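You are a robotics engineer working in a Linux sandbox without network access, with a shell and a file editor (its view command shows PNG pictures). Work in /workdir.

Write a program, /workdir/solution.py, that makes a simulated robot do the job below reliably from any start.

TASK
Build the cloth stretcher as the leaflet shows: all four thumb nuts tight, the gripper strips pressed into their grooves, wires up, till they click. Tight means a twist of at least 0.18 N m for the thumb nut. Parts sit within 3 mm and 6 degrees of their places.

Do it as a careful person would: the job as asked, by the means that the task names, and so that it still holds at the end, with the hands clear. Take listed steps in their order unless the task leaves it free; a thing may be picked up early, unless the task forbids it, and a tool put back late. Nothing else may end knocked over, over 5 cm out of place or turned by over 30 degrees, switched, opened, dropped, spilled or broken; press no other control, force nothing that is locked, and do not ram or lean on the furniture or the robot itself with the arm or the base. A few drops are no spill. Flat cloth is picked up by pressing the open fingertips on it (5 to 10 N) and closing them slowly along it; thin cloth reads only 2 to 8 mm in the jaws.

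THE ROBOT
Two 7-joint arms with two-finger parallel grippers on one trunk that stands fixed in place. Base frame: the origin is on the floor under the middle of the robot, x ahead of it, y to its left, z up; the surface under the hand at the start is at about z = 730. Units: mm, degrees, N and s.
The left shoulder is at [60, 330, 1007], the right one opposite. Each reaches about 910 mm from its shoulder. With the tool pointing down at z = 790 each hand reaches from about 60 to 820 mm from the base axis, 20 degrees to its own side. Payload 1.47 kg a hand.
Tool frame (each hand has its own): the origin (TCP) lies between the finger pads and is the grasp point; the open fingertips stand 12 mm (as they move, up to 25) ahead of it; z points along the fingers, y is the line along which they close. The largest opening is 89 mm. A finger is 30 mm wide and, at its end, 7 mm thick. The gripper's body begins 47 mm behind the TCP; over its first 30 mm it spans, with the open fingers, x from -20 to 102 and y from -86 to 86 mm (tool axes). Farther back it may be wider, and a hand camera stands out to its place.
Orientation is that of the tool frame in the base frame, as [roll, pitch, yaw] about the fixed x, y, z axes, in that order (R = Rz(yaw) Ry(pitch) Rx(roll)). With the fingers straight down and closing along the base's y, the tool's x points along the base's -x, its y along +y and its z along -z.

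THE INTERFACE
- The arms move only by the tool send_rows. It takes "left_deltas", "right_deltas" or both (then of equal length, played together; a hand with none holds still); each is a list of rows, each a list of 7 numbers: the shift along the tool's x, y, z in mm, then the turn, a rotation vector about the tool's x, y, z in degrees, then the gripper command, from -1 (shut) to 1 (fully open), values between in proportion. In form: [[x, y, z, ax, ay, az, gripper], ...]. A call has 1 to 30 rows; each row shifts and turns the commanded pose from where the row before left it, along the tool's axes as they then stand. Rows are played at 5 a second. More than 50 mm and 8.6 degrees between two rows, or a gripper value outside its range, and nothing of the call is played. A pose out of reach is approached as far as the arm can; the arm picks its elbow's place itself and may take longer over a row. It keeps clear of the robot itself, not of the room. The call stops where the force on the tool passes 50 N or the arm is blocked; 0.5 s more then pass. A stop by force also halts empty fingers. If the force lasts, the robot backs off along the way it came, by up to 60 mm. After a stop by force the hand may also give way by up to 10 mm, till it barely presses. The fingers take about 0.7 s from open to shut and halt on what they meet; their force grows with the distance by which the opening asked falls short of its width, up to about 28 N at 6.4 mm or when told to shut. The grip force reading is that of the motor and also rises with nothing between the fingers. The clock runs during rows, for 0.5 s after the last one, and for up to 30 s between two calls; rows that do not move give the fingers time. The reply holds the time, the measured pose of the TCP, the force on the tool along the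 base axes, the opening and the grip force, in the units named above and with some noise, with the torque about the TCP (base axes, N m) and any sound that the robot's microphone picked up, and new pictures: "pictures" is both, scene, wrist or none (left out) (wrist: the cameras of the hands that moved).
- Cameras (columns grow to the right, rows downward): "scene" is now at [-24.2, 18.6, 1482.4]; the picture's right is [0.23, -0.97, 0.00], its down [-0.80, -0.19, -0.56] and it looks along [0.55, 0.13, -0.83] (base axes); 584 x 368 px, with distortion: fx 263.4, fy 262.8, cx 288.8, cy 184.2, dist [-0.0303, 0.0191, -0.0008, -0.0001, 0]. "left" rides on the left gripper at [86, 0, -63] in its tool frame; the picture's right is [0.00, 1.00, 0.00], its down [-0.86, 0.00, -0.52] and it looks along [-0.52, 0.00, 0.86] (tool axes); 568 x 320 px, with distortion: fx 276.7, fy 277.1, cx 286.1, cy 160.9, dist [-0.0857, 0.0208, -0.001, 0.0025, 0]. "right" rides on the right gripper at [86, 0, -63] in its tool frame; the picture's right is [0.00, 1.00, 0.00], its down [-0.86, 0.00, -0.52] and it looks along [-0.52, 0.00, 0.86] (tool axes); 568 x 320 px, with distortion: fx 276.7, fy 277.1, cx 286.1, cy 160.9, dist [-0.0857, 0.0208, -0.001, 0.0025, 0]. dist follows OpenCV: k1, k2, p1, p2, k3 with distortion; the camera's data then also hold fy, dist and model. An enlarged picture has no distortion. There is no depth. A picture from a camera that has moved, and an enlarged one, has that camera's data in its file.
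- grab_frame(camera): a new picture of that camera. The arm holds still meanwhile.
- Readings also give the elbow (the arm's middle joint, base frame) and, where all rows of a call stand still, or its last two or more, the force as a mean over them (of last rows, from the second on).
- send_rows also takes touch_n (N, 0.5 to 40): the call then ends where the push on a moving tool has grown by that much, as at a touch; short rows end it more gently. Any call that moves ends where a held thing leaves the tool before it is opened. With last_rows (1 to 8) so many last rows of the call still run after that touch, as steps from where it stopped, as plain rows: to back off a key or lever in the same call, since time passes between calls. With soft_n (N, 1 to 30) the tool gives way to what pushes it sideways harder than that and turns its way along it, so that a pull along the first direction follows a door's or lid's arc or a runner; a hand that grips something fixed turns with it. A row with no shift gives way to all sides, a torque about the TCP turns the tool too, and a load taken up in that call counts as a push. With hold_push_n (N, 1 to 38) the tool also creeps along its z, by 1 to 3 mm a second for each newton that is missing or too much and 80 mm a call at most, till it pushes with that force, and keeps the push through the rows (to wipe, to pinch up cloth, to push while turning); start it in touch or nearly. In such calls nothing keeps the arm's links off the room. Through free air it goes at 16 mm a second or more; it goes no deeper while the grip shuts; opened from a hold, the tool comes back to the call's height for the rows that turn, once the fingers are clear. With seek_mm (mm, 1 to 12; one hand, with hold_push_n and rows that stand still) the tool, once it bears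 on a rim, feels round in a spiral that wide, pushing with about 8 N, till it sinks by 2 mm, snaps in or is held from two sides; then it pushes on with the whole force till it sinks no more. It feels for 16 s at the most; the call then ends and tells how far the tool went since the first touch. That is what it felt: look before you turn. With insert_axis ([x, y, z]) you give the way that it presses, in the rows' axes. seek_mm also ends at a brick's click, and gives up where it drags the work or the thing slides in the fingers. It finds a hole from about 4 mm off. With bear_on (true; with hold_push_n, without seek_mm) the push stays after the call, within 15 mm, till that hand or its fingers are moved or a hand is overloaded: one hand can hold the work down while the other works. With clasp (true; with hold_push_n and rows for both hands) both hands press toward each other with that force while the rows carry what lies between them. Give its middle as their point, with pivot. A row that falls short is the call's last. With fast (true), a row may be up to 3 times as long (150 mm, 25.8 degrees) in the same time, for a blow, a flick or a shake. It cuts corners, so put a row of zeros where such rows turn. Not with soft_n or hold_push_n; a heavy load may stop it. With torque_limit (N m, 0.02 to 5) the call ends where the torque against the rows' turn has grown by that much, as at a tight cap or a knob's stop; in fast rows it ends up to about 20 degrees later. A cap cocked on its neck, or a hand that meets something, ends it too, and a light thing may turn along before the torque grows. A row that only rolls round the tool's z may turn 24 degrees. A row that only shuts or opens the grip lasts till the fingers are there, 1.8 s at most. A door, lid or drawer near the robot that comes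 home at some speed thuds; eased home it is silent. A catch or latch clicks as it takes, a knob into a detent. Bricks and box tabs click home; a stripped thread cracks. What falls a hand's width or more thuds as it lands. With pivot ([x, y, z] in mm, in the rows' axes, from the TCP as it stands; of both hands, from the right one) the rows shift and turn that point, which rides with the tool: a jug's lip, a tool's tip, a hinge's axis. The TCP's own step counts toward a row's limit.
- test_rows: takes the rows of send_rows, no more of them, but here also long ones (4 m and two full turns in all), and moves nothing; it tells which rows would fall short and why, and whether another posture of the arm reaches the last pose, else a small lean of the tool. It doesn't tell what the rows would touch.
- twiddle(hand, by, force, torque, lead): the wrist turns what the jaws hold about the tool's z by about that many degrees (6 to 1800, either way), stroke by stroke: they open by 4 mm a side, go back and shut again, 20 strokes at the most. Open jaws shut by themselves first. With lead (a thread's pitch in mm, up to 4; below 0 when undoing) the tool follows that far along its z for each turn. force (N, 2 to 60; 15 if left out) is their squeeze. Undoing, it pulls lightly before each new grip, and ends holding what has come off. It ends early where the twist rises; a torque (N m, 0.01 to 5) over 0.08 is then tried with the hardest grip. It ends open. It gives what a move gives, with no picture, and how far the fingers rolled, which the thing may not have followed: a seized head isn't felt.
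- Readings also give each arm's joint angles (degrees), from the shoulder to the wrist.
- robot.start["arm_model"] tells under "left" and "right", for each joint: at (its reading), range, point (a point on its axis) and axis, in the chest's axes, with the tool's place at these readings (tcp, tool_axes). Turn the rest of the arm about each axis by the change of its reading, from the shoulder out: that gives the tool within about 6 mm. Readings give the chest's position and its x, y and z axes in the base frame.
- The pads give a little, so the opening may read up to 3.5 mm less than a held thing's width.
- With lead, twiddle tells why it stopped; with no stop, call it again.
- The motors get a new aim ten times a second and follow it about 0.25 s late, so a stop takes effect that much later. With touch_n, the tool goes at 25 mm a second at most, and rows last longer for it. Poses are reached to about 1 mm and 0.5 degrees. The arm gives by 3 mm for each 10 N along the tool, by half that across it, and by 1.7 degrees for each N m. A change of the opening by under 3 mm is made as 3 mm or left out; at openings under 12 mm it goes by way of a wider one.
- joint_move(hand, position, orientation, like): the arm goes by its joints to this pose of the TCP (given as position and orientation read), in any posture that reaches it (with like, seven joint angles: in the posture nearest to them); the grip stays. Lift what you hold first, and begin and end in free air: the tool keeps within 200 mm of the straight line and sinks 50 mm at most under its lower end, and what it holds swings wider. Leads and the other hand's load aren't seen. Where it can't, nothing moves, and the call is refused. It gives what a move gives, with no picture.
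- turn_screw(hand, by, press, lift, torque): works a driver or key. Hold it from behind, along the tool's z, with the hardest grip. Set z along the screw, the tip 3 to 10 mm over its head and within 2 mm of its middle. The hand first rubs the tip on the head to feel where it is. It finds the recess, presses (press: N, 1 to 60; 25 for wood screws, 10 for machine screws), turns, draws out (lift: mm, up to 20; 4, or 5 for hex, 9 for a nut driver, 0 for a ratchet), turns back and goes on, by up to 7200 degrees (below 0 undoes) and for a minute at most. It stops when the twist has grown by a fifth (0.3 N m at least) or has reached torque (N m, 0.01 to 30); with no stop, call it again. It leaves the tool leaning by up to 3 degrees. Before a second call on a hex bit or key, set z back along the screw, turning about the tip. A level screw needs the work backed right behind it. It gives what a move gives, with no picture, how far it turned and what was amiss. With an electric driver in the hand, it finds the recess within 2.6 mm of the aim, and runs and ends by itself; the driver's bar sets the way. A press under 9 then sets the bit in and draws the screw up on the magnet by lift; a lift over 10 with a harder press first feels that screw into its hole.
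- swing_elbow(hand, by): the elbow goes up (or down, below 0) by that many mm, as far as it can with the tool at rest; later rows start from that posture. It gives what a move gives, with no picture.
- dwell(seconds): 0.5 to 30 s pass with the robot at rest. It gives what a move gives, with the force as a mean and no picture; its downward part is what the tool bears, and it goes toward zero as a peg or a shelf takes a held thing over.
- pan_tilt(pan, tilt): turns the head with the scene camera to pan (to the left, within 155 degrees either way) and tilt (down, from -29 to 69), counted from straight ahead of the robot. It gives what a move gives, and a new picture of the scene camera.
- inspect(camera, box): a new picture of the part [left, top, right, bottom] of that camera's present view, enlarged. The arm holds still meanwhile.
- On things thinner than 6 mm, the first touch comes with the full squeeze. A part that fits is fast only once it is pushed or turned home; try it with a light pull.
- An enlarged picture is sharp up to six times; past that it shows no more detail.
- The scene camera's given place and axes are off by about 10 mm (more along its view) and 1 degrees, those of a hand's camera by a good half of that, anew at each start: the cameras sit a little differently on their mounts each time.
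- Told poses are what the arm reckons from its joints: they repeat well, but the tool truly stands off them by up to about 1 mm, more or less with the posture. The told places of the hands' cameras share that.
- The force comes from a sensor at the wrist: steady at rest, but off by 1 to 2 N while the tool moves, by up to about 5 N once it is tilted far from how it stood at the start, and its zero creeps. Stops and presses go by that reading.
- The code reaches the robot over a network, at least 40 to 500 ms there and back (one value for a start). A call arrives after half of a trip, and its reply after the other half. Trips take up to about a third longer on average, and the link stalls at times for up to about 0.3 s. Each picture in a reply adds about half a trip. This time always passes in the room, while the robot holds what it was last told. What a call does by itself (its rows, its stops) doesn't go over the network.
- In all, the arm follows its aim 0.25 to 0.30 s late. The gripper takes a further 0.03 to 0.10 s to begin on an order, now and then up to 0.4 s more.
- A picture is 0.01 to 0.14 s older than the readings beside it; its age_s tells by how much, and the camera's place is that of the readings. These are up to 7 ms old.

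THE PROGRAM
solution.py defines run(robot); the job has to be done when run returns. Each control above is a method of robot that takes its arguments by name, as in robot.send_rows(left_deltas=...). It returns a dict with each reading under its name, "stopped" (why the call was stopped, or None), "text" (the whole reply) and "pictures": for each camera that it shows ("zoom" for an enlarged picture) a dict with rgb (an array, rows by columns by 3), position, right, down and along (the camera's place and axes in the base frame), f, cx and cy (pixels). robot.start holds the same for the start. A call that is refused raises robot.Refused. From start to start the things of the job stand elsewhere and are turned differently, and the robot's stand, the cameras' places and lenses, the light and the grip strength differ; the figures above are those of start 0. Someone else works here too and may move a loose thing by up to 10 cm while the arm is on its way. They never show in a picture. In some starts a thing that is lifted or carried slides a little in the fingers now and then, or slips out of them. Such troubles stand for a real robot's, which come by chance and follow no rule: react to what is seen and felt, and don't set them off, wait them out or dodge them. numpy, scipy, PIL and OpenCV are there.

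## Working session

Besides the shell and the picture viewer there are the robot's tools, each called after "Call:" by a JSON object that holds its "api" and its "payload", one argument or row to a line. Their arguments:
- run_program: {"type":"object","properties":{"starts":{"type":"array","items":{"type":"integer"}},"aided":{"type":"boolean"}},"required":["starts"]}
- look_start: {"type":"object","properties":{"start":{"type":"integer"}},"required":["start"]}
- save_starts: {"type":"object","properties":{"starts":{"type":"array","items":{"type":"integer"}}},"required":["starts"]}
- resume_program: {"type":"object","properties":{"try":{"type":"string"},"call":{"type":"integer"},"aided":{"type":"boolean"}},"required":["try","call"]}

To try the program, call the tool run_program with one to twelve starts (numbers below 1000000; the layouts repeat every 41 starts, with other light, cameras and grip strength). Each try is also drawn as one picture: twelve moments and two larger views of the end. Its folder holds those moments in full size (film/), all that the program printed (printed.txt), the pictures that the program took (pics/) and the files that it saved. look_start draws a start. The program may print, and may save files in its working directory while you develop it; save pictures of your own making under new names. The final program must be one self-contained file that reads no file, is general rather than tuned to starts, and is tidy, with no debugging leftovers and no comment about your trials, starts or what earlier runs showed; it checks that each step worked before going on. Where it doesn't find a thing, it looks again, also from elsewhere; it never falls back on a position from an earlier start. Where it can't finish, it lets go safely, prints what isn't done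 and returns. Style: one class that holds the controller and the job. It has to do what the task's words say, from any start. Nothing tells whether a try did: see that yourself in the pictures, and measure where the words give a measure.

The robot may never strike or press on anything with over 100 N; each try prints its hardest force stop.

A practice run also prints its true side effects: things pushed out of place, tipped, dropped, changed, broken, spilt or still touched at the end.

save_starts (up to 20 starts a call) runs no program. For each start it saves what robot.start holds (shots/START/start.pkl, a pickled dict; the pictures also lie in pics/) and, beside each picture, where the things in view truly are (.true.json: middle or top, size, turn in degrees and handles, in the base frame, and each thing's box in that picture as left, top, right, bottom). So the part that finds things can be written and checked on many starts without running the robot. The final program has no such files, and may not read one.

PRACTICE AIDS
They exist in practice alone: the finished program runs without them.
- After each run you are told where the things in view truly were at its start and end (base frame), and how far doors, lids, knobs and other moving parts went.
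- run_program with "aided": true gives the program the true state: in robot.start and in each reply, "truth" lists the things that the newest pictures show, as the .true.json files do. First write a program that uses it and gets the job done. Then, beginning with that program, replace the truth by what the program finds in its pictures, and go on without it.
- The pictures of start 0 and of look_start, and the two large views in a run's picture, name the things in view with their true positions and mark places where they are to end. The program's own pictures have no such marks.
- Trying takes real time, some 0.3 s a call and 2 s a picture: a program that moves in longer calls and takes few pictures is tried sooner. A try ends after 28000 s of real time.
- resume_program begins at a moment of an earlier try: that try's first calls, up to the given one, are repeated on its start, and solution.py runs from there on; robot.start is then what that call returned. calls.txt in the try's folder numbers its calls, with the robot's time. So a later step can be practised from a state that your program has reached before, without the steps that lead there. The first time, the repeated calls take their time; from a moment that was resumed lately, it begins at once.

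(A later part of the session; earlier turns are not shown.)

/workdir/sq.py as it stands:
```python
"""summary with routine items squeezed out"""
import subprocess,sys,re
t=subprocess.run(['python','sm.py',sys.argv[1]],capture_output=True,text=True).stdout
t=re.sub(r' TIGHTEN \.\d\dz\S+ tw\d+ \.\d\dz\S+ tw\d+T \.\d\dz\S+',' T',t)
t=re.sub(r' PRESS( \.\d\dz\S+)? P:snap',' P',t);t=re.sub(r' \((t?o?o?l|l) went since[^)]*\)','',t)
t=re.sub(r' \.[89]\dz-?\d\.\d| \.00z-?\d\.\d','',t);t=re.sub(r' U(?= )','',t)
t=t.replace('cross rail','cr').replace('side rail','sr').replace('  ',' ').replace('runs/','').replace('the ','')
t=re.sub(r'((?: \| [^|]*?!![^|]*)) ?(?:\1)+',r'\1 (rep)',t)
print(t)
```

View /tmp/a.png

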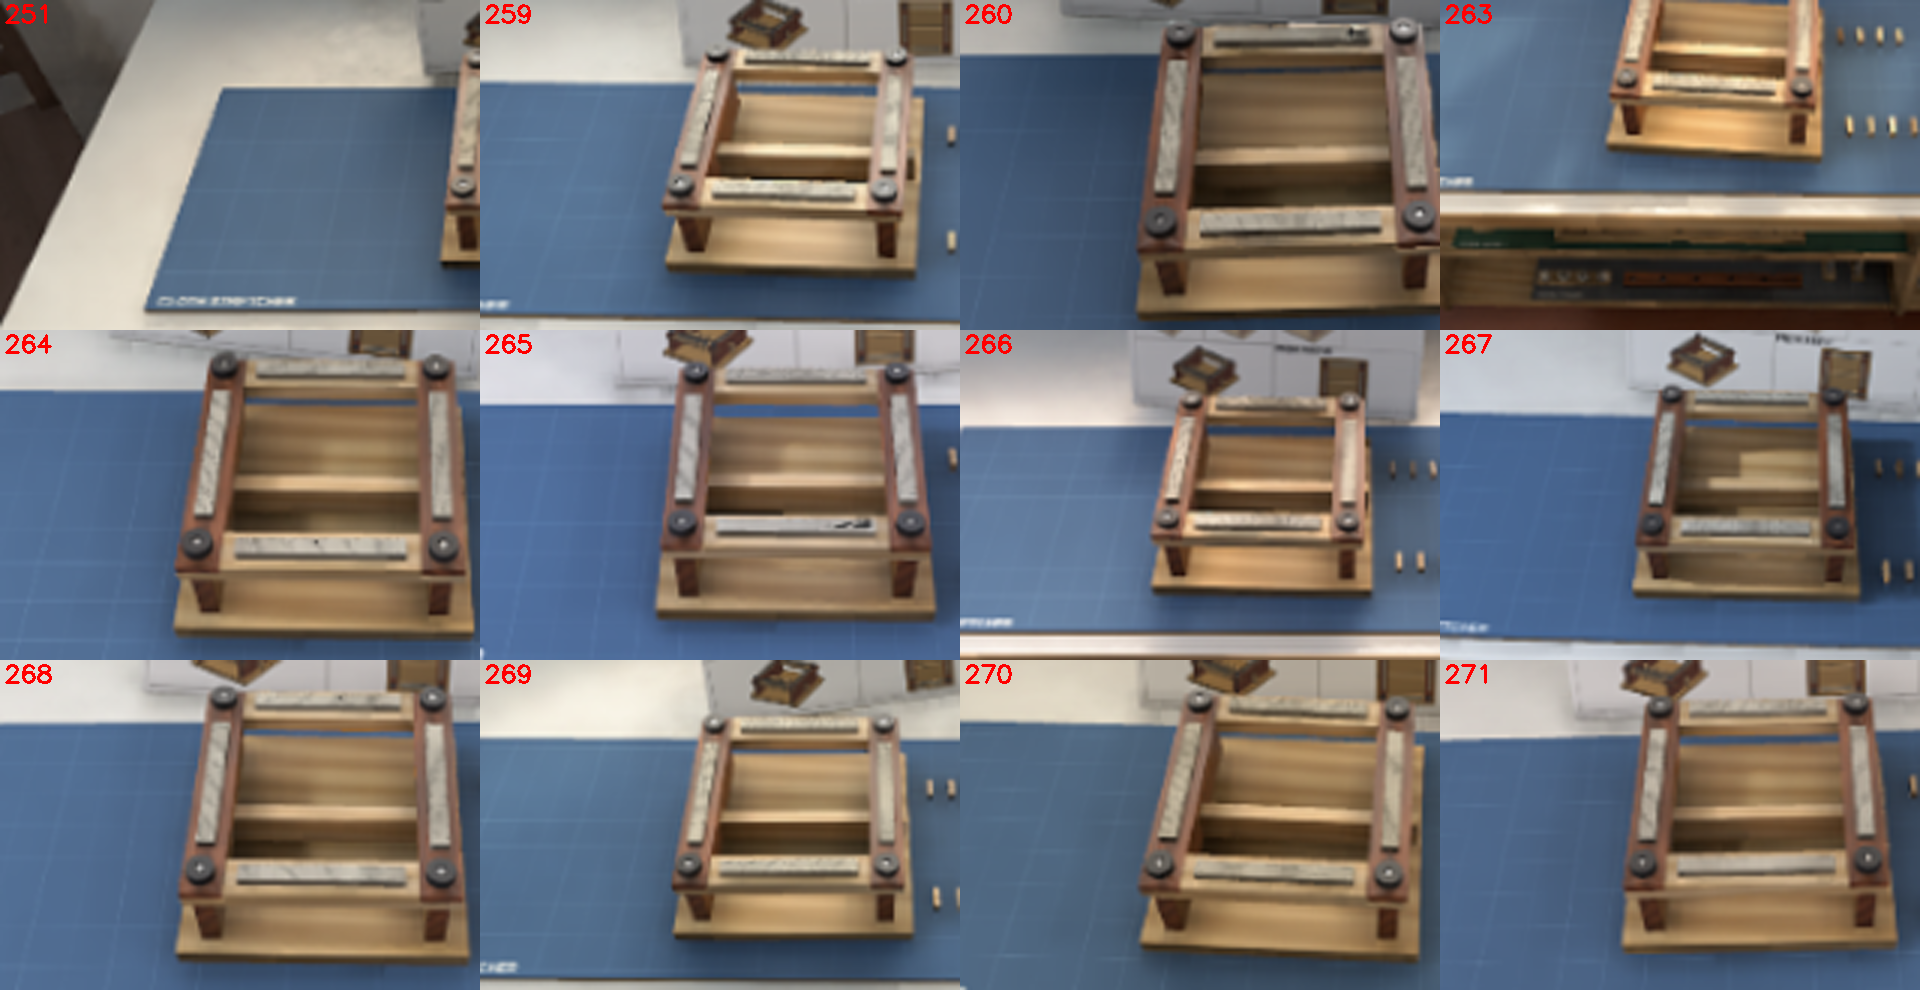

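Call:
{"api": "run_program", "payload": {
  "starts": [272,273,274,275,287,288,289,290,291,292,293,294]
}}

```text
start 272: the program ran to its end; ended at 1901 s after 789 calls; force stops 0; side effects: none; picture: runs/046_start272/film.png
truly, at the start (base frame, mm): side cheek middle [552.0, 12.0, 788.0], turned 0.0 degrees; side cheek middle [552.0, -42.0, 788.0], turned 0.0 degrees; brace middle [552.0, 361.0, 756.0], turned 0.0 degrees; cross rail middle [672.0, 518.0, 747.0], turned -90.0 degrees; cross rail middle [597.0, 518.0, 747.0], turned -90.0 degrees; side rail middle [522.0, 518.0, 747.0], turned -90.0 degrees; side rail middle [433.0, 573.0, 747.0], turned -100.0 degrees; thumb nut middle [422.0, -259.0, 745.0], turned -132.0 degrees; thumb nut middle [526.0, -312.0, 737.0], turned 149.0 degrees; thumb nut middle [447.0, -84.0, 745.0], turned -95.0 degrees; thumb nut middle [495.0, -200.0, 745.0], turned 162.0 degrees; gripper strip middle [640.0, -98.0, 746.0], turned 0.0 degrees; gripper strip middle [656.0, -160.0, 746.0], turned -4.0 degrees; gripper strip middle [380.0, 86.0, 746.0], turned 86.0 degrees; gripper strip middle [845.0, -161.0, 738.0], turned -75.0 degrees; stretcher base middle [562.0, 190.0, 747.0], turned -90.0 degrees
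truly, at the end (base frame, mm): side cheek middle [561.0, 287.0, 796.0], turned -2.0 degrees; side cheek middle [555.0, 88.0, 796.0], turned -2.0 degrees; brace middle [558.0, 187.0, 775.0], turned 88.0 degrees; cross rail middle [458.0, 191.0, 825.0], turned -92.0 degrees; cross rail middle [659.0, 184.0, 825.0], turned -92.0 degrees; side rail middle [562.0, 288.0, 825.0], turned 178.0 degrees; side rail middle [555.0, 88.0, 825.0], turned 178.0 degrees; thumb nut middle [462.0, 291.0, 841.0], turned -134.0 degrees; thumb nut middle [661.0, 284.0, 841.0], turned 57.0 degrees; thumb nut middle [655.0, 85.0, 841.0], turned 178.0 degrees; thumb nut middle [455.0, 91.0, 841.0], turned -158.0 degrees; gripper strip middle [458.0, 191.0, 837.0], turned 88.0 degrees; gripper strip middle [562.0, 288.0, 837.0], turned -2.0 degrees; gripper strip middle [555.0, 88.0, 837.0], turned 178.0 degrees; gripper strip middle [659.0, 184.0, 837.0], turned -92.0 degrees; yellow t-shirt middle [566.0, -660.0, 732.0], its own corners (two of the hem, then the upper outer ends) [[383.0, -795.0, 732.0], [384.0, -526.0, 735.0], [653.0, -451.0, 733.0], [653.0, -869.0, 733.0]], the middle of its top edge [726.0, -660.0, 732.0], 100% lying open
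Trying again: the strip slipped out of the fingers.
Trying again: the fingers did not close well on the strip.
The stretcher is built.

start 273: the program ran to its end; ended at 1652 s after 771 calls; force stops 0; side effects: none; picture: runs/046_start273/film.png
truly, at the start (base frame, mm): side cheek middle [502.0, -38.0, 788.0], turned 0.0 degrees; side cheek middle [502.0, -92.0, 788.0], turned 0.0 degrees; brace middle [502.0, 311.0, 756.0], turned 0.0 degrees; cross rail middle [695.0, 468.0, 746.0], turned 157.0 degrees; cross rail middle [547.0, 468.0, 747.0], turned -90.0 degrees; side rail middle [472.0, 468.0, 747.0], turned -90.0 degrees; side rail middle [380.0, 566.0, 747.0], turned -97.0 degrees; thumb nut middle [645.0, -41.0, 745.0], turned 100.0 degrees; thumb nut middle [381.0, -189.0, 745.0], turned 56.0 degrees; thumb nut middle [343.0, -109.0, 745.0], turned -3.0 degrees; thumb nut middle [517.0, -244.0, 745.0], turned -158.0 degrees; gripper strip middle [590.0, -148.0, 746.0], turned 0.0 degrees; gripper strip middle [590.0, -198.0, 746.0], turned 0.0 degrees; gripper strip middle [557.0, -375.0, 738.0], turned 161.0 degrees; gripper strip middle [318.0, 55.0, 743.0], turned 100.0 degrees; stretcher base middle [512.0, 140.0, 747.0], turned -90.0 degrees
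truly, at the end (base frame, mm): side cheek middle [513.0, 240.0, 796.0], turned 0.0 degrees; side cheek middle [513.0, 40.0, 796.0], turned 0.0 degrees; brace middle [513.0, 140.0, 775.0], turned -90.0 degrees; cross rail middle [413.0, 140.0, 825.0], turned 90.0 degrees; cross rail middle [613.0, 141.0, 825.0], turned -90.0 degrees; side rail middle [514.0, 40.0, 825.0], turned -180.0 degrees; side rail middle [513.0, 240.0, 825.0], turned -180.0 degrees; thumb nut middle [613.0, 240.0, 841.0], turned 124.0 degrees; thumb nut middle [613.0, 40.0, 841.0], turned -53.0 degrees; thumb nut middle [413.0, 239.0, 841.0], turned 64.0 degrees; thumb nut middle [413.0, 39.0, 841.0], turned 175.0 degrees; gripper strip middle [413.0, 140.0, 837.0], turned 90.0 degrees; gripper strip middle [613.0, 141.0, 837.0], turned 90.0 degrees; gripper strip middle [513.0, 240.0, 837.0], turned -180.0 degrees; gripper strip middle [514.0, 40.0, 837.0], turned 0.0 degrees; yellow t-shirt middle [516.0, -710.0, 732.0], its own corners (two of the hem, then the upper outer ends) [[333.0, -845.0, 732.0], [334.0, -576.0, 735.0], [603.0, -501.0, 733.0], [603.0, -919.0, 733.0]], the middle of its top edge [676.0, -710.0, 732.0], 100% lying open
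The stretcher is built.

start 274: the program ran to its end; ended at 1908 s after 794 calls; force stops 0; side effects: none; picture: runs/046_start274/film.png
truly, at the start (base frame, mm): side cheek middle [552.0, -88.0, 788.0], turned 0.0 degrees; side cheek middle [552.0, -142.0, 788.0], turned 0.0 degrees; brace middle [472.0, 261.0, 756.0], turned 8.0 degrees; cross rail middle [739.0, 486.0, 745.0], turned -102.0 degrees; cross rail middle [597.0, 418.0, 747.0], turned -90.0 degrees; side rail middle [529.0, 500.0, 747.0], turned 81.0 degrees; side rail middle [396.0, 452.0, 747.0], turned -87.0 degrees; thumb nut middle [479.0, -311.0, 745.0], turned -120.0 degrees; thumb nut middle [394.0, -148.0, 745.0], turned -43.0 degrees; thumb nut middle [593.0, -366.0, 742.0], turned -4.0 degrees; thumb nut middle [610.0, -413.0, 737.0], turned 79.0 degrees; gripper strip middle [611.0, -191.0, 746.0], turned 169.0 degrees; gripper strip middle [645.0, -277.0, 746.0], turned -144.0 degrees; gripper strip middle [488.0, -409.0, 738.0], turned -180.0 degrees; gripper strip middle [464.0, -248.0, 746.0], turned 0.0 degrees; stretcher base middle [562.0, 90.0, 747.0], turned -90.0 degrees
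truly, at the end (base frame, mm): side cheek middle [564.0, -13.0, 796.0], turned -1.0 degrees; side cheek middle [568.0, 187.0, 796.0], turned -1.0 degrees; brace middle [566.0, 87.0, 775.0], turned -91.0 degrees; cross rail middle [466.0, 88.0, 825.0], turned 89.0 degrees; cross rail middle [666.0, 85.0, 825.0], turned -91.0 degrees; side rail middle [568.0, 187.0, 825.0], turned -1.0 degrees; side rail middle [564.0, -14.0, 825.0], turned -1.0 degrees; thumb nut middle [468.0, 188.0, 841.0], turned -67.0 degrees; thumb nut middle [464.0, -11.0, 841.0], turned -144.0 degrees; thumb nut middle [668.0, 185.0, 841.0], turned -129.0 degrees; thumb nut middle [664.0, -15.0, 841.0], turned -3.0 degrees; gripper strip middle [564.0, -14.0, 837.0], turned 179.0 degrees; gripper strip middle [568.0, 187.0, 837.0], turned 179.0 degrees; gripper strip middle [666.0, 85.0, 837.0], turned 89.0 degrees; gripper strip middle [466.0, 88.0, 837.0], turned 89.0 degrees
The stretcher is built.

start 275: the program ran to its end; ended at 1817 s after 856 calls; force stops 0; side effects: none; picture: runs/046_start275/film.png
truly, at the start (base frame, mm): side cheek middle [602.0, 12.0, 788.0], turned 0.0 degrees; side cheek middle [602.0, -42.0, 788.0], turned 0.0 degrees; brace middle [602.0, 361.0, 756.0], turned 0.0 degrees; cross rail middle [766.0, 572.0, 747.0], turned -84.0 degrees; cross rail middle [647.0, 518.0, 747.0], turned -90.0 degrees; side rail middle [572.0, 518.0, 747.0], turned -90.0 degrees; side rail middle [475.0, 564.0, 747.0], turned 106.0 degrees; thumb nut middle [459.0, -49.0, 745.0], turned 90.0 degrees; thumb nut middle [802.0, -114.0, 737.0], turned 159.0 degrees; thumb nut middle [417.0, -113.0, 740.0], turned 120.0 degrees; thumb nut middle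 [646.0, -205.0, 745.0], turned -152.0 degrees; gripper strip middle [690.0, -98.0, 746.0], turned 0.0 degrees; gripper strip middle [690.0, -148.0, 746.0], turned 0.0 degrees; gripper strip middle [526.0, -335.0, 738.0], turned -27.0 degrees; gripper strip middle [537.0, -157.0, 746.0], turned 171.0 degrees; yellow t-shirt middle [615.0, -660.0, 732.0], its own corners (two of the hem, then the upper outer ends) [[433.0, -795.0, 732.0], [433.0, -526.0, 735.0], [703.0, -451.0, 733.0], [703.0, -869.0, 733.0]], the middle of its top edge [776.0, -660.0, 732.0], 100% lying open
truly, at the end (base frame, mm): side cheek middle [609.0, 288.0, 796.0], turned 0.0 degrees; side cheek middle [607.0, 88.0, 796.0], turned 0.0 degrees; brace middle [608.0, 188.0, 775.0], turned 90.0 degrees; cross rail middle [708.0, 188.0, 825.0], turned -90.0 degrees; cross rail middle [508.0, 188.0, 825.0], turned -90.0 degrees; side rail middle [609.0, 289.0, 825.0], turned 180.0 degrees; side rail middle [608.0, 88.0, 825.0], turned 0.0 degrees; thumb nut middle [507.0, 89.0, 841.0], turned 106.0 degrees; thumb nut middle [707.0, 88.0, 841.0], turned -111.0 degrees; thumb nut middle [709.0, 288.0, 841.0], turned 33.0 degrees; thumb nut middle [509.0, 289.0, 841.0], turned -144.0 degrees; gripper strip middle [508.0, 188.0, 837.0], turned 90.0 degrees; gripper strip middle [609.0, 289.0, 837.0], turned 0.0 degrees; gripper strip middle [708.0, 188.0, 837.0], turned -90.0 degrees; gripper strip middle [608.0, 88.0, 837.0], turned 180.0 degrees
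Trying again: the strip slipped out of the fingers.
The stretcher is built.

start 287: the program ran to its end; ended at 1501 s after 711 calls; force stops 0; side effects: none; picture: runs/046_start287/film.png
truly, at the start (base frame, mm): side cheek middle [552.0, -38.0, 788.0], turned 0.0 degrees; side cheek middle [552.0, -92.0, 788.0], turned 0.0 degrees; brace middle [552.0, 311.0, 756.0], turned 0.0 degrees; cross rail middle [672.0, 468.0, 747.0], turned -90.0 degrees; cross rail middle [597.0, 468.0, 747.0], turned -90.0 degrees; side rail middle [522.0, 468.0, 747.0], turned -90.0 degrees; side rail middle [408.0, 487.0, 747.0], turned 84.0 degrees; thumb nut middle [667.0, -357.0, 737.0], turned 74.0 degrees; thumb nut middle [451.0, -151.0, 745.0], turned 92.0 degrees; thumb nut middle [762.0, -257.0, 737.0], turned -173.0 degrees; thumb nut middle [704.0, -299.0, 745.0], turned -172.0 degrees; gripper strip middle [640.0, -148.0, 746.0], turned 0.0 degrees; gripper strip middle [640.0, -198.0, 746.0], turned 0.0 degrees; gripper strip middle [401.0, -320.0, 745.0], turned -113.0 degrees; gripper strip middle [408.0, -152.0, 746.0], turned -93.0 degrees; stretcher base middle [562.0, 140.0, 747.0], turned -90.0 degrees
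truly, at the end (base frame, mm): side cheek middle [564.0, 239.0, 796.0], turned 0.0 degrees; side cheek middle [562.0, 39.0, 796.0], turned 0.0 degrees; brace middle [563.0, 139.0, 775.0], turned -91.0 degrees; cross rail middle [462.0, 140.0, 825.0], turned 90.0 degrees; cross rail middle [663.0, 138.0, 825.0], turned -90.0 degrees; side rail middle [562.0, 39.0, 825.0], turned 180.0 degrees; side rail middle [563.0, 239.0, 825.0], turned 0.0 degrees; thumb nut middle [664.0, 238.0, 841.0], turned -177.0 degrees; thumb nut middle [462.0, 40.0, 841.0], turned 90.0 degrees; thumb nut middle [662.0, 39.0, 841.0], turned 122.0 degrees; thumb nut middle [464.0, 240.0, 841.0], turned -99.0 degrees; gripper strip middle [462.0, 140.0, 837.0], turned 90.0 degrees; gripper strip middle [663.0, 138.0, 837.0], turned -90.0 degrees; gripper strip middle [562.0, 39.0, 837.0], turned 180.0 degrees; gripper strip middle [563.0, 239.0, 837.0], turned 0.0 degrees; yellow t-shirt middle [565.0, -710.0, 732.0], its own corners (two of the hem, then the upper outer ends) [[383.0, -845.0, 732.0], [383.0, -576.0, 735.0], [653.0, -501.0, 733.0], [653.0, -919.0, 733.0]], the middle of its top edge [726.0, -710.0, 732.0], 100% lying open
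Trying again: the nut has slid too far in the fingers.
The stretcher is built.

start 288: the program ran to its end; ended at 1650 s after 738 calls; force stops 0; side effects: none; picture: runs/046_start288/film.png
truly, at the start (base frame, mm): side cheek middle [452.0, -238.0, 788.0], turned 0.0 degrees; side cheek middle [452.0, -292.0, 788.0], turned 0.0 degrees; brace middle [431.0, 111.0, 756.0], turned -4.0 degrees; cross rail middle [620.0, 286.0, 747.0], turned -117.0 degrees; cross rail middle [497.0, 268.0, 747.0], turned -90.0 degrees; side rail middle [422.0, 268.0, 747.0], turned -90.0 degrees; side rail middle [347.0, 268.0, 747.0], turned -90.0 degrees; thumb nut middle [279.0, -164.0, 745.0], turned 41.0 degrees; thumb nut middle [285.0, -413.0, 745.0], turned -169.0 degrees; thumb nut middle [285.0, -272.0, 745.0], turned 180.0 degrees; thumb nut middle [260.0, -331.0, 737.0], turned 75.0 degrees; gripper strip middle [457.0, -353.0, 746.0], turned -2.0 degrees; gripper strip middle [521.0, -391.0, 746.0], turned 2.0 degrees; gripper strip middle [641.0, -540.0, 738.0], turned -139.0 degrees; gripper strip middle [353.0, -551.0, 743.0], turned -75.0 degrees; stretcher base middle [462.0, -60.0, 747.0], turned -90.0 degrees
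truly, at the end (base frame, mm): side cheek middle [463.0, 39.0, 796.0], turned -1.0 degrees; side cheek middle [461.0, -161.0, 796.0], turned -1.0 degrees; brace middle [462.0, -61.0, 775.0], turned -91.0 degrees; cross rail middle [362.0, -61.0, 825.0], turned 89.0 degrees; cross rail middle [562.0, -62.0, 825.0], turned -90.0 degrees; side rail middle [461.0, -161.0, 825.0], turned 179.0 degrees; side rail middle [463.0, 39.0, 825.0], turned -1.0 degrees; thumb nut middle [361.0, -160.0, 841.0], turned 127.0 degrees; thumb nut middle [363.0, 40.0, 841.0], turned -45.0 degrees; thumb nut middle [561.0, -162.0, 841.0], turned 141.0 degrees; thumb nut middle [563.0, 38.0, 841.0], turned 15.0 degrees; gripper strip middle [461.0, -161.0, 837.0], turned -1.0 degrees; gripper strip middle [362.0, -61.0, 837.0], turned 89.0 degrees; gripper strip middle [463.0, 39.0, 837.0], turned 179.0 degrees; gripper strip middle [562.0, -62.0, 837.0], turned 90.0 degrees; thread reel middle [577.0, -640.0, 751.0], turned -90.0 degrees
Trying again: the fingers did not close well on the nut.
The stretcher is built.

start 289: the program ran to its end; ended at 1979 s after 841 calls; force stops 0; side effects: none; picture: runs/046_start289/film.png
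truly, at the start (base frame, mm): side cheek middle [552.0, -38.0, 788.0], turned 0.0 degrees; side cheek middle [552.0, -92.0, 788.0], turned 0.0 degrees; brace middle [552.0, 311.0, 756.0], turned 0.0 degrees; cross rail middle [758.0, 492.0, 745.0], turned 130.0 degrees; cross rail middle [619.0, 464.0, 747.0], turned 90.0 degrees; side rail middle [522.0, 468.0, 747.0], turned -90.0 degrees; side rail middle [430.0, 486.0, 747.0], turned 77.0 degrees; thumb nut middle [367.0, -253.0, 739.0], turned 23.0 degrees; thumb nut middle [483.0, -215.0, 745.0], turned 178.0 degrees; thumb nut middle [695.0, -360.0, 737.0], turned 12.0 degrees; thumb nut middle [787.0, -163.0, 737.0], turned 9.0 degrees; gripper strip middle [610.0, -152.0, 746.0], turned 10.0 degrees; gripper strip middle [640.0, -198.0, 746.0], turned 0.0 degrees; gripper strip middle [394.0, -106.0, 746.0], turned 81.0 degrees; gripper strip middle [507.0, -315.0, 744.0], turned 170.0 degrees; stretcher base middle [562.0, 140.0, 747.0], turned -90.0 degrees
truly, at the end (base frame, mm): side cheek middle [560.0, 42.0, 796.0], turned 0.0 degrees; side cheek middle [560.0, 242.0, 796.0], turned 0.0 degrees; brace middle [560.0, 142.0, 775.0], turned -90.0 degrees; cross rail middle [460.0, 143.0, 825.0], turned 90.0 degrees; cross rail middle [660.0, 142.0, 825.0], turned 90.0 degrees; side rail middle [560.0, 42.0, 825.0], turned 180.0 degrees; side rail middle [561.0, 242.0, 825.0], turned 0.0 degrees; thumb nut middle [460.0, 43.0, 841.0], turned 44.0 degrees; thumb nut middle [460.0, 242.0, 841.0], turned 117.0 degrees; thumb nut middle [660.0, 241.0, 841.0], turned -12.0 degrees; thumb nut middle [660.0, 42.0, 841.0], turned -14.0 degrees; gripper strip middle [561.0, 242.0, 837.0], turned 180.0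 degrees; gripper strip middle [460.0, 143.0, 837.0], turned 90.0 degrees; gripper strip middle [560.0, 42.0, 837.0], turned 180.0 degrees; gripper strip middle [660.0, 142.0, 837.0], turned 90.0 degrees; yellow t-shirt middle [565.0, -710.0, 732.0], its own corners (two of the hem, then the upper outer ends) [[383.0, -845.0, 732.0], [383.0, -576.0, 735.0], [653.0, -501.0, 733.0], [653.0, -919.0, 733.0]], the middle of its top edge [726.0, -710.0, 732.0], 100% lying open
Trying again: the nut slipped out of the fingers.
Trying again: the nut slipped out of the fingers.
Trying again: the strip slipped out of the fingers.
The stretcher is built.

start 290: the program ran to its end; ended at 847 s after 498 calls; force stops 0; side effects: none; picture: runs/046_start290/film.png
truly, at the start (base frame, mm): side cheek middle [652.0, -138.0, 788.0], turned 0.0 degrees; side cheek middle [652.0, -192.0, 788.0], turned 0.0 degrees; brace middle [652.0, 211.0, 756.0], turned 0.0 degrees; cross rail middle [798.0, 417.0, 747.0], turned 64.0 degrees; cross rail middle [697.0, 368.0, 747.0], turned -90.0 degrees; side rail middle [622.0, 368.0, 747.0], turned -90.0 degrees; side rail middle [529.0, 390.0, 747.0], turned 88.0 degrees; thumb nut middle [460.0, -28.0, 737.0], turned 36.0 degrees; thumb nut middle [574.0, -332.0, 745.0], turned -10.0 degrees; thumb nut middle [557.0, -421.0, 742.0], turned 5.0 degrees; thumb nut middle [824.0, -116.0, 745.0], turned 97.0 degrees; gripper strip middle [740.0, -248.0, 746.0], turned 0.0 degrees; gripper strip middle [740.0, -298.0, 746.0], turned 0.0 degrees; gripper strip middle [484.0, -131.0, 746.0], turned 98.0 degrees; gripper strip middle [739.0, -406.0, 746.0], turned -138.0 degrees; stretcher base middle [662.0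, 40.0, 747.0], turned -90.0 degrees
truly, at the end (base frame, mm): side cheek middle [606.0, -71.0, 796.0], turned 0.0 degrees; side cheek middle [606.0, 129.0, 796.0], turned 0.0 degrees; brace middle [606.0, 29.0, 775.0], turned -90.0 degrees; cross rail middle [578.0, 217.0, 747.0], turned 180.0 degrees; cross rail middle [696.0, 369.0, 747.0], turned -90.0 degrees; side rail middle [622.0, 368.0, 747.0], turned -90.0 degrees; side rail middle [529.0, 390.0, 747.0], turned 88.0 degrees; thumb nut middle [553.0, -260.0, 745.0], turned -54.0 degrees; thumb nut middle [574.0, -332.0, 745.0], turned -10.0 degrees; thumb nut middle [557.0, -421.0, 742.0], turned 5.0 degrees; thumb nut middle [628.0, -135.0, 745.0], turned 7.0 degrees; gripper strip middle [740.0, -248.0, 746.0], turned 0.0 degrees; gripper strip middle [740.0, -298.0, 746.0], turned 0.0 degrees; gripper strip middle [503.0, -211.0, 746.0], turned -90.0 degrees; gripper strip middle [739.0, -406.0, 746.0], turned -138.0 degrees
Trying again: the cross rail slipped out of the fingers.
Trying again: the cross rail slipped out of the fingers.
Trying again: the right hand does not reach its goal.
Trying again: the right hand does not reach its goal.
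Trying again: the right hand does not reach its goal.
Trying again: the right hand does not reach its goal.
Trying again: the right hand does not reach its goal.
Trying again: the right hand does not reach its goal.
Trying again: the right hand does not reach its goal.
Stopped: the right hand does not reach its goal.
Not done: 2 x cross rail, 2 x side rail, 4 x nut, 4 x strip.

start 291: the program ran to its end; ended at 1768 s after 808 calls; force stops 0; side effects: none; picture: runs/046_start291/film.png
truly, at the start (base frame, mm): side cheek middle [552.0, -138.0, 788.0], turned 0.0 degrees; side cheek middle [552.0, -192.0, 788.0], turned 0.0 degrees; brace middle [552.0, 211.0, 756.0], turned 0.0 degrees; cross rail middle [672.0, 368.0, 747.0], turned -90.0 degrees; cross rail middle [597.0, 368.0, 747.0], turned -90.0 degrees; side rail middle [511.0, 377.0, 747.0], turned 86.0 degrees; side rail middle [447.0, 368.0, 747.0], turned -90.0 degrees; thumb nut middle [408.0, -171.0, 745.0], turned 106.0 degrees; thumb nut middle [586.0, -338.0, 745.0], turned -66.0 degrees; thumb nut middle [764.0, -250.0, 737.0], turned 111.0 degrees; thumb nut middle [403.0, -364.0, 745.0], turned 1.0 degrees; gripper strip middle [640.0, -248.0, 746.0], turned 0.0 degrees; gripper strip middle [640.0, -298.0, 746.0], turned 0.0 degrees; gripper strip middle [464.0, -248.0, 746.0], turned 0.0 degrees; gripper strip middle [809.0, -387.0, 738.0], turned 136.0 degrees; stretcher base middle [562.0, 40.0, 747.0], turned -90.0 degrees
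truly, at the end (base frame, mm): side cheek middle [566.0, 139.0, 796.0], turned -1.0 degrees; side cheek middle [563.0, -60.0, 796.0], turned -1.0 degrees; brace middle [564.0, 39.0, 775.0], turned -91.0 degrees; cross rail middle [664.0, 38.0, 825.0], turned -91.0 degrees; cross rail middle [464.0, 41.0, 825.0], turned 89.0 degrees; side rail middle [566.0, 140.0, 825.0], turned -1.0 degrees; side rail middle [563.0, -61.0, 825.0], turned -1.0 degrees; thumb nut middle [463.0, -59.0, 841.0], turned 122.0 degrees; thumb nut middle [466.0, 140.0, 841.0], turned 57.0 degrees; thumb nut middle [666.0, 137.0, 841.0], turned -98.0 degrees; thumb nut middle [663.0, -62.0, 841.0], turned 12.0 degrees; gripper strip middle [464.0, 41.0, 837.0], turned 89.0 degrees; gripper strip middle [566.0, 140.0, 837.0], turned -1.0 degrees; gripper strip middle [563.0, -61.0, 837.0], turned -1.0 degrees; gripper strip middle [664.0, 38.0, 837.0], turned -91.0 degrees
Trying again: the left hand does not reach its goal.
The stretcher is built.

start 292: the program ran to its end; ended at 1649 s after 774 calls; force stops 0; side effects: none; picture: runs/046_start292/film.png
truly, at the start (base frame, mm): side cheek middle [652.0, -188.0, 788.0], turned 0.0 degrees; side cheek middle [652.0, -242.0, 788.0], turned 0.0 degrees; brace middle [652.0, 161.0, 756.0], turned 0.0 degrees; cross rail middle [870.0, 380.0, 744.0], turned 119.0 degrees; cross rail middle [697.0, 318.0, 747.0], turned -90.0 degrees; side rail middle [622.0, 318.0, 747.0], turned -90.0 degrees; side rail middle [547.0, 318.0, 747.0], turned -90.0 degrees; thumb nut middle [464.0, -234.0, 737.0], turned -110.0 degrees; thumb nut middle [909.0, -274.0, 737.0], turned -38.0 degrees; thumb nut middle [505.0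, -456.0, 745.0], turned -122.0 degrees; thumb nut middle [691.0, -513.0, 737.0], turned 112.0 degrees; gripper strip middle [740.0, -298.0, 746.0], turned 0.0 degrees; gripper strip middle [740.0, -348.0, 746.0], turned 0.0 degrees; gripper strip middle [487.0, -338.0, 746.0], turned -96.0 degrees; gripper strip middle [831.0, -489.0, 738.0], turned -178.0 degrees; stretcher base middle [662.0, -10.0, 747.0], turned -90.0 degrees
truly, at the end (base frame, mm): side cheek middle [657.0, -106.0, 796.0], turned -1.0 degrees; side cheek middle [661.0, 94.0, 796.0], turned -1.0 degrees; brace middle [659.0, -6.0, 775.0], turned 89.0 degrees; cross rail middle [759.0, -8.0, 825.0], turned 89.0 degrees; cross rail middle [558.0, -4.0, 825.0], turned 89.0 degrees; side rail middle [657.0, -106.0, 825.0], turned 179.0 degrees; side rail middle [660.0, 95.0, 825.0], turned 179.0 degrees; thumb nut middle [557.0, -103.0, 841.0], turned 156.0 degrees; thumb nut middle [761.0, 92.0, 841.0], turned 160.0 degrees; thumb nut middle [561.0, 97.0, 841.0], turned -89.0 degrees; thumb nut middle [756.0, -108.0, 841.0], turned 30.0 degrees; gripper strip middle [558.0, -4.0, 837.0], turned 89.0 degrees; gripper strip middle [660.0, 95.0, 837.0], turned -1.0 degrees; gripper strip middle [657.0, -106.0, 837.0], turned 179.0 degrees; gripper strip middle [759.0, -8.0, 837.0], turned -91.0 degrees
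The stretcher is built.

start 293: the program ran to its end; ended at 1623 s after 752 calls; force stops 0; side effects: none; picture: runs/046_start293/film.png
truly, at the start (base frame, mm): side cheek middle [602.0, -138.0, 788.0], turned 0.0 degrees; side cheek middle [602.0, -192.0, 788.0], turned 0.0 degrees; brace middle [602.0, 211.0, 756.0], turned 0.0 degrees; cross rail middle [811.0, 416.0, 745.0], turned 31.0 degrees; cross rail middle [647.0, 368.0, 747.0], turned -90.0 degrees; side rail middle [572.0, 368.0, 747.0], turned -90.0 degrees; side rail middle [500.0, 382.0, 747.0], turned 85.0 degrees; thumb nut middle [699.0, -487.0, 737.0], turned 87.0 degrees; thumb nut middle [681.0, -400.0, 745.0], turned 107.0 degrees; thumb nut middle [479.0, -309.0, 745.0], turned 79.0 degrees; thumb nut middle [788.0, -395.0, 740.0], turned -14.0 degrees; gripper strip middle [690.0, -248.0, 746.0], turned 0.0 degrees; gripper strip middle [690.0, -298.0, 746.0], turned 0.0 degrees; gripper strip middle [586.0, -331.0, 746.0], turned 0.0 degrees; gripper strip middle [572.0, -483.0, 738.0], turned 160.0 degrees; stretcher base middle [612.0, 40.0, 747.0], turned -90.0 degrees
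truly, at the end (base frame, mm): side cheek middle [603.0, -61.0, 796.0], turned -1.0 degrees; side cheek middle [606.0, 139.0, 796.0], turned -1.0 degrees; brace middle [605.0, 39.0, 775.0], turned -91.0 degrees; cross rail middle [705.0, 38.0, 825.0], turned -91.0 degrees; cross rail middle [504.0, 40.0, 825.0], turned 89.0 degrees; side rail middle [603.0, -62.0, 825.0], turned -1.0 degrees; side rail middle [607.0, 139.0, 825.0], turned -1.0 degrees; thumb nut middle [703.0, -63.0, 841.0], turned -4.0 degrees; thumb nut middle [503.0, -59.0, 841.0], turned 112.0 degrees; thumb nut middle [506.0, 141.0, 841.0], turned 83.0 degrees; thumb nut middle [706.0, 137.0, 841.0], turned -173.0 degrees; gripper strip middle [603.0, -62.0, 837.0], turned -1.0 degrees; gripper strip middle [607.0, 139.0, 837.0], turned -1.0 degrees; gripper strip middle [504.0, 40.0, 837.0], turned 89.0 degrees; gripper strip middle [705.0, 38.0, 837.0], turned 89.0 degrees
The stretcher is built.

start 294: the program ran to its end; ended at 1701 s after 824 calls; force stops 0; side effects: none; picture: runs/046_start294/film.png
truly, at the start (base frame, mm): side cheek middle [502.0, -88.0, 788.0], turned 0.0 degrees; side cheek middle [502.0, -142.0, 788.0], turned 0.0 degrees; brace middle [502.0, 261.0, 756.0], turned 0.0 degrees; cross rail middle [706.0, 474.0, 745.0], turned 159.0 degrees; cross rail middle [547.0, 418.0, 747.0], turned -90.0 degrees; side rail middle [472.0, 418.0, 747.0], turned -90.0 degrees; side rail middle [322.0, 362.0, 745.0], turned 90.0 degrees; thumb nut middle [319.0, -331.0, 741.0], turned 118.0 degrees; thumb nut middle [332.0, -30.0, 745.0], turned -131.0 degrees; thumb nut middle [318.0, -203.0, 740.0], turned 157.0 degrees; thumb nut middle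 [611.0, -367.0, 741.0], turned 165.0 degrees; gripper strip middle [590.0, -198.0, 746.0], turned 0.0 degrees; gripper strip middle [590.0, -248.0, 746.0], turned 0.0 degrees; gripper strip middle [383.0, -272.0, 746.0], turned -98.0 degrees; gripper strip middle [576.0, -421.0, 738.0], turned 8.0 degrees; stretcher base middle [512.0, 90.0, 747.0], turned -90.0 degrees
truly, at the end (base frame, mm): side cheek middle [509.0, 184.0, 796.0], turned 1.0 degrees; side cheek middle [513.0, -16.0, 796.0], turned 1.0 degrees; brace middle [511.0, 84.0, 775.0], turned -89.0 degrees; cross rail middle [411.0, 83.0, 825.0], turned 92.0 degrees; cross rail middle [612.0, 86.0, 825.0], turned 91.0 degrees; side rail middle [514.0, -16.0, 825.0], turned -179.0 degrees; side rail middle [509.0, 185.0, 825.0], turned -179.0 degrees; thumb nut middle [613.0, -14.0, 841.0], turned 56.0 degrees; thumb nut middle [409.0, 182.0, 841.0], turned 110.0 degrees; thumb nut middle [609.0, 186.0, 841.0], turned 122.0 degrees; thumb nut middle [413.0, -17.0, 841.0], turned 76.0 degrees; gripper strip middle [411.0, 83.0, 837.0], turned 92.0 degrees; gripper strip middle [509.0, 185.0, 837.0], turned 1.0 degrees; gripper strip middle [514.0, -16.0, 837.0], turned -179.0 degrees; gripper strip middle [612.0, 86.0, 837.0], turned 91.0 degrees; yellow t-shirt middle [515.0, -760.0, 732.0], its own corners (two of the hem, then the upper outer ends) [[333.0, -895.0, 732.0], [333.0, -626.0, 735.0], [603.0, -551.0, 733.0], [603.0, -969.0, 733.0]], the middle of its top edge [676.0, -760.0, 732.0], 100% lying open
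Trying again: the side rail slipped out of the fingers.
Trying again: the side rail slipped out of the fingers.
The stretcher is built.
```

```bash
cd /workdir; python sq.py 046 | cut -c1-1800; wc -l src/*.py
```

```text
046_start272 ASIDE brace PD | cheek: 0 | cheek: 12 p7 p7 f-0 | brace: 38 p1 p0 | cr: 0 | cr: 0 | sr: 0 | sr: -0 | nut: 11 p11 f4 T | nut: 6 T | nut: 7 T | nut: ASIDE nut PD 11 p7 T | strip: 4 p2 P | strip: 5 p2 P | strip: 2 P | strip: ASIDE strip <684 stopped in row 4 (right hand): held thing left tool;> !!strip slipped out of fingers!! | strip: ASIDE strip !!fingers did not close well on strip!! | strip: ASIDE strip PD 2 P END cpu 139.48 real 1929.36
046_start273 SWEEP (nut) ASIDE brace PD | cheek: 0 | cheek: 12 p9 p-0 | brace: 21 p-0 | cr: 1 | cr: -0 | sr: -0 | sr: 6 p5 -0 | nut: 11 p11 f5 T | nut: 6 T | nut: 6 T | nut: 7 T | strip: 6 p4 p2 P | strip: 5 p3 P | strip: 4 p2 PRESS P:snap | strip: 2 PRESS P:snap END cpu 168.76 real 1868.97
046_start274 SWEEP (nut) | cheek: 1 | cheek: 11 p-0 | brace: 38 p1 | cr: -0 | cr: 0 | sr: 0 | sr: 13 p0 | nut: 6 T | nut: 6 T | nut: ASIDE nut PD 11 p11 f5 T | nut: 6 T | strip: 2 P | strip: 2 P | strip: 2 P | strip: 5 p5 f1 P END cpu 275.49 real 2093.69
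046_start275 ASIDE brace PD | cheek: 0 | cheek: 10 p0 | brace: 15 p0 | cr: -0 | cr: ASIDE cr PD 0 | sr: 0 | sr: 7 p5 f-1 | nut: 6 T | nut: ASIDE nut PD 6 T | nut: ASIDE nut PD 10 p10 f5 T | nut: ASIDE nut PD 11 p11 f6 T | strip: 1 P | strip: 2 P | strip: 3 P | strip: <755 heard: thud | stopped in row 10 (left hand): held thing > !!strip slipped out of fingers!! | strip: ASIDE strip ROLL PD 2 P END cpu 186.70 real 1941.56
046_start287 ASIDE brace PD | cheek: 6 p0 | cheek: 11 p0 | brace: 1 | cr: 0 | cr: -0 | sr: 0 | sr: -0 | nut: 11 p6 T | nut: 6 T | nut: !!nut has slid too far in fingers!! PD | nut: 6 T | nut: ASIDE nut PD 6 T | strip: 2 P | strip: 3 P | strip: 3 P | strip: 2 P END cpu 125.02 real 1606.02
046_start288 ASIDE brace PD | cheek: 7 p-0 | cheek: -0 | brace: 20 p1 | cr: -0 | cr: 0 | sr: 0 | sr: -0 | nut: !!fingers did not close well on nut!! | nut: 6 T | nut: 11 p6 T | nut: 6 T | nut: 6 T | strip: 1 P | strip: 4 p5 f1 P | strip: 6 p2 P | strip: 1 P END cpu 134.97 real 1749.60
046_start289 ASIDE brace PD | cheek: 13 p1 | cheek: 13 p10 p11 f0 | brace: 15 p15 f0 | cr: 0 | cr: 1 | sr: 1 | sr: 0 | nut: ASIDE nut PD 11 p11 f6 T | nut: 6 TIGHTEN tw1180 tw1005T | nut: ASIDE nut PD <470 stopped in row 8 (right hand): held thing left tool;> !!nut slipped out of fingers!! | nut: 8 p6 T | nut: ASIDE nut PD <549 stopped in row 15 (right hand): held thing left tool> !!nut slipped out of fingers!! | nut: 7 T | strip: 3 P | strip: <666 heard: thud | stopped in row 10 (right hand): held thing> !!strip slipped out of fingers!! ASIDE strip PD | strip: 3 P | strip: 4 p4 f1 P | strip: 2 P END cpu 148.60 real 1942.48
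046_start290 ASIDE brace PD ASIDE strip PD ASIDE nut PD | cheek: 0 ASIDE nut PD | cheek: 11 p8 8 p4 11 p9 11 p12 f4 5 | brace: 16 p1 SLIDE [-60. -15.] | cr: <325 stopped in row 6 (left hand): held thing left tool; > !!cr slipped out of fingers!! | cr: <349 stopped in row 6 (left hand): held thing left tool; > !!cr slipped out of fingers!! SWEEP (cr) | cr: ASIDE cr ROLL PD <410 arm is stretched; short by 28.0 mm and 10.0 degrees)> <411 arm is stretched; short by 19.0 mm and 1.0 degrees)> <415 arm is stretched; short by 22.0 mm and 3.0 degrees)> <416 arm is stretched; short by 31.0 mm and 0.0 degrees)> <417 arm is stretched; short by 30.0 mm and 2.0 degrees)> !!right hand does not reach its goal!! PD <420 arm is stretched; short by 28.0 mm and 1.0 degrees)> <421 arm is stretched; short by 31.0 mm and 0.0 degrees)> <425 arm is stretched; short by 29.0 mm and 3.0 degrees)> <426 arm is stretched; short by 32.0 mm and 0.0 degrees)> <427 arm is stretched; short by 30.0 mm and 2.0 degrees)> !!right hand does not reach its goal!! PD <430 arm is stretched; short by 30.0 mm and 1.0 degrees)> <431 arm is stretched; short by 17.0 mm and 1.0 degrees)> <435 arm is stretched; short by 30.0 mm and 3.0 degrees)> <436 arm is stretched; short by 32.0 mm and 0.0 degrees)> <437 arm is stretched; short by 30.0 mm and 2.0 degrees)> !!right hand does not reach its goal!! PD <440 arm is stretched; short by 28.0 mm and 1.0 degrees)> <441 arm is stretched; short by 17.0 mm and 0.0 degrees)> <445 arm is stretched; short by 32.0 mm and 4.0 degrees)> <446 arm is stretched; short by 32.0 mm and 0.0 degrees)> <447 arm is stretched; short by 30.0 mm and 2.0 degrees)> !!right hand does not reach its goal!! PD <450 arm is stretched; short by 28.0 mm and 1.0 degrees)> <451 arm is stretched; short by 32.0 m
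046_start291 ASIDE brace PD | cheek: 13 p10 p9 p-1 | cheek: 8 p4 8 p4 10 p9 11 p-0 | brace: 37 p1 | cr: -0 | cr: -0 | sr: 0 | sr: 0 | nut: 7 T | nut: !!left hand does not reach its goal!! | nut: 7 T | nut: 13 p12 f6 .79z6.7 T | nut: ASIDE nut PD 6 T | strip: 3 P | strip: 2 P | strip: 4 p2 PRESS P:snap | strip: 4 p4 f1 P END cpu 160.75 real 1906.63
046_start292 ASIDE brace PD | cheek: 0 | cheek: 12 p9 p8 f-0 | brace: 41 p1 SLIDE [-45. 25.] | cr: 0 | cr: ASIDE cr PD 0 | sr: 22 p9 p9 f3 p0 | sr: 7 p0 | nut: 6 T | nut: 11 p6 T | nut: 7 T | nut: ASIDE nut PD 7 T | strip: 1 P | strip: 3 P | strip: 5 p4 f1 P | strip: 3 p2 P SLIDE [ 46.85 -15.64] END cpu 126.60 real 1852.61
046_start293 ASIDE brace PD | cheek: 7 p-0 | cheek: 14 p10 p9 f0 | brace: 15 p1 SLIDE [-15. -5.] | cr: 1 | cr: 0 | sr: 21 p5 p-0 | sr: 22 p0 | nut: 6 T | nut: 13 p12 f7 T | nut: ASIDE nut PD 10 p6 T | nut: 12 p12 f6 T | strip: 7 p6 f2 .78z1.6 P | strip: -1 P | strip: 2 PRESS P:snap | strip: 6 p6 f2 P END cpu 116.53 real 1787.26
046_start294 ASIDE brace PD | cheek: 6 p0 | cheek: 0 | brace: 1 | cr: 0 | cr: 0 | sr: ASIDE sr PD 0 | sr: <305 stopped in row 6 (left hand): held thing left tool; > !!sr slipped out of fingers!! | sr: <332 stopped in row 4 (left hand): held thing left tool; > !!sr slipped out of fingers!! | sr: 0 | nut: 6 T | nut: ASIDE nut PD 6 T | nut: ASIDE nut PD 6 T | nut: ASIDE nut PD 11 p11 f6 T | strip: 1 P | strip: 4 p5 f2 P | strip: 2 P | strip: 2 PRESS P:snap END cpu 146.38 real 1850.23

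   394 src/00_head.py
   309 src/10_class.py
   218 src/20_see.py
   552 src/30_find.py
   410 src/40_pick.py
   264 src/50_build.py
    56 src/60_fasten.py
    81 src/70_run.py
  2284 total
```

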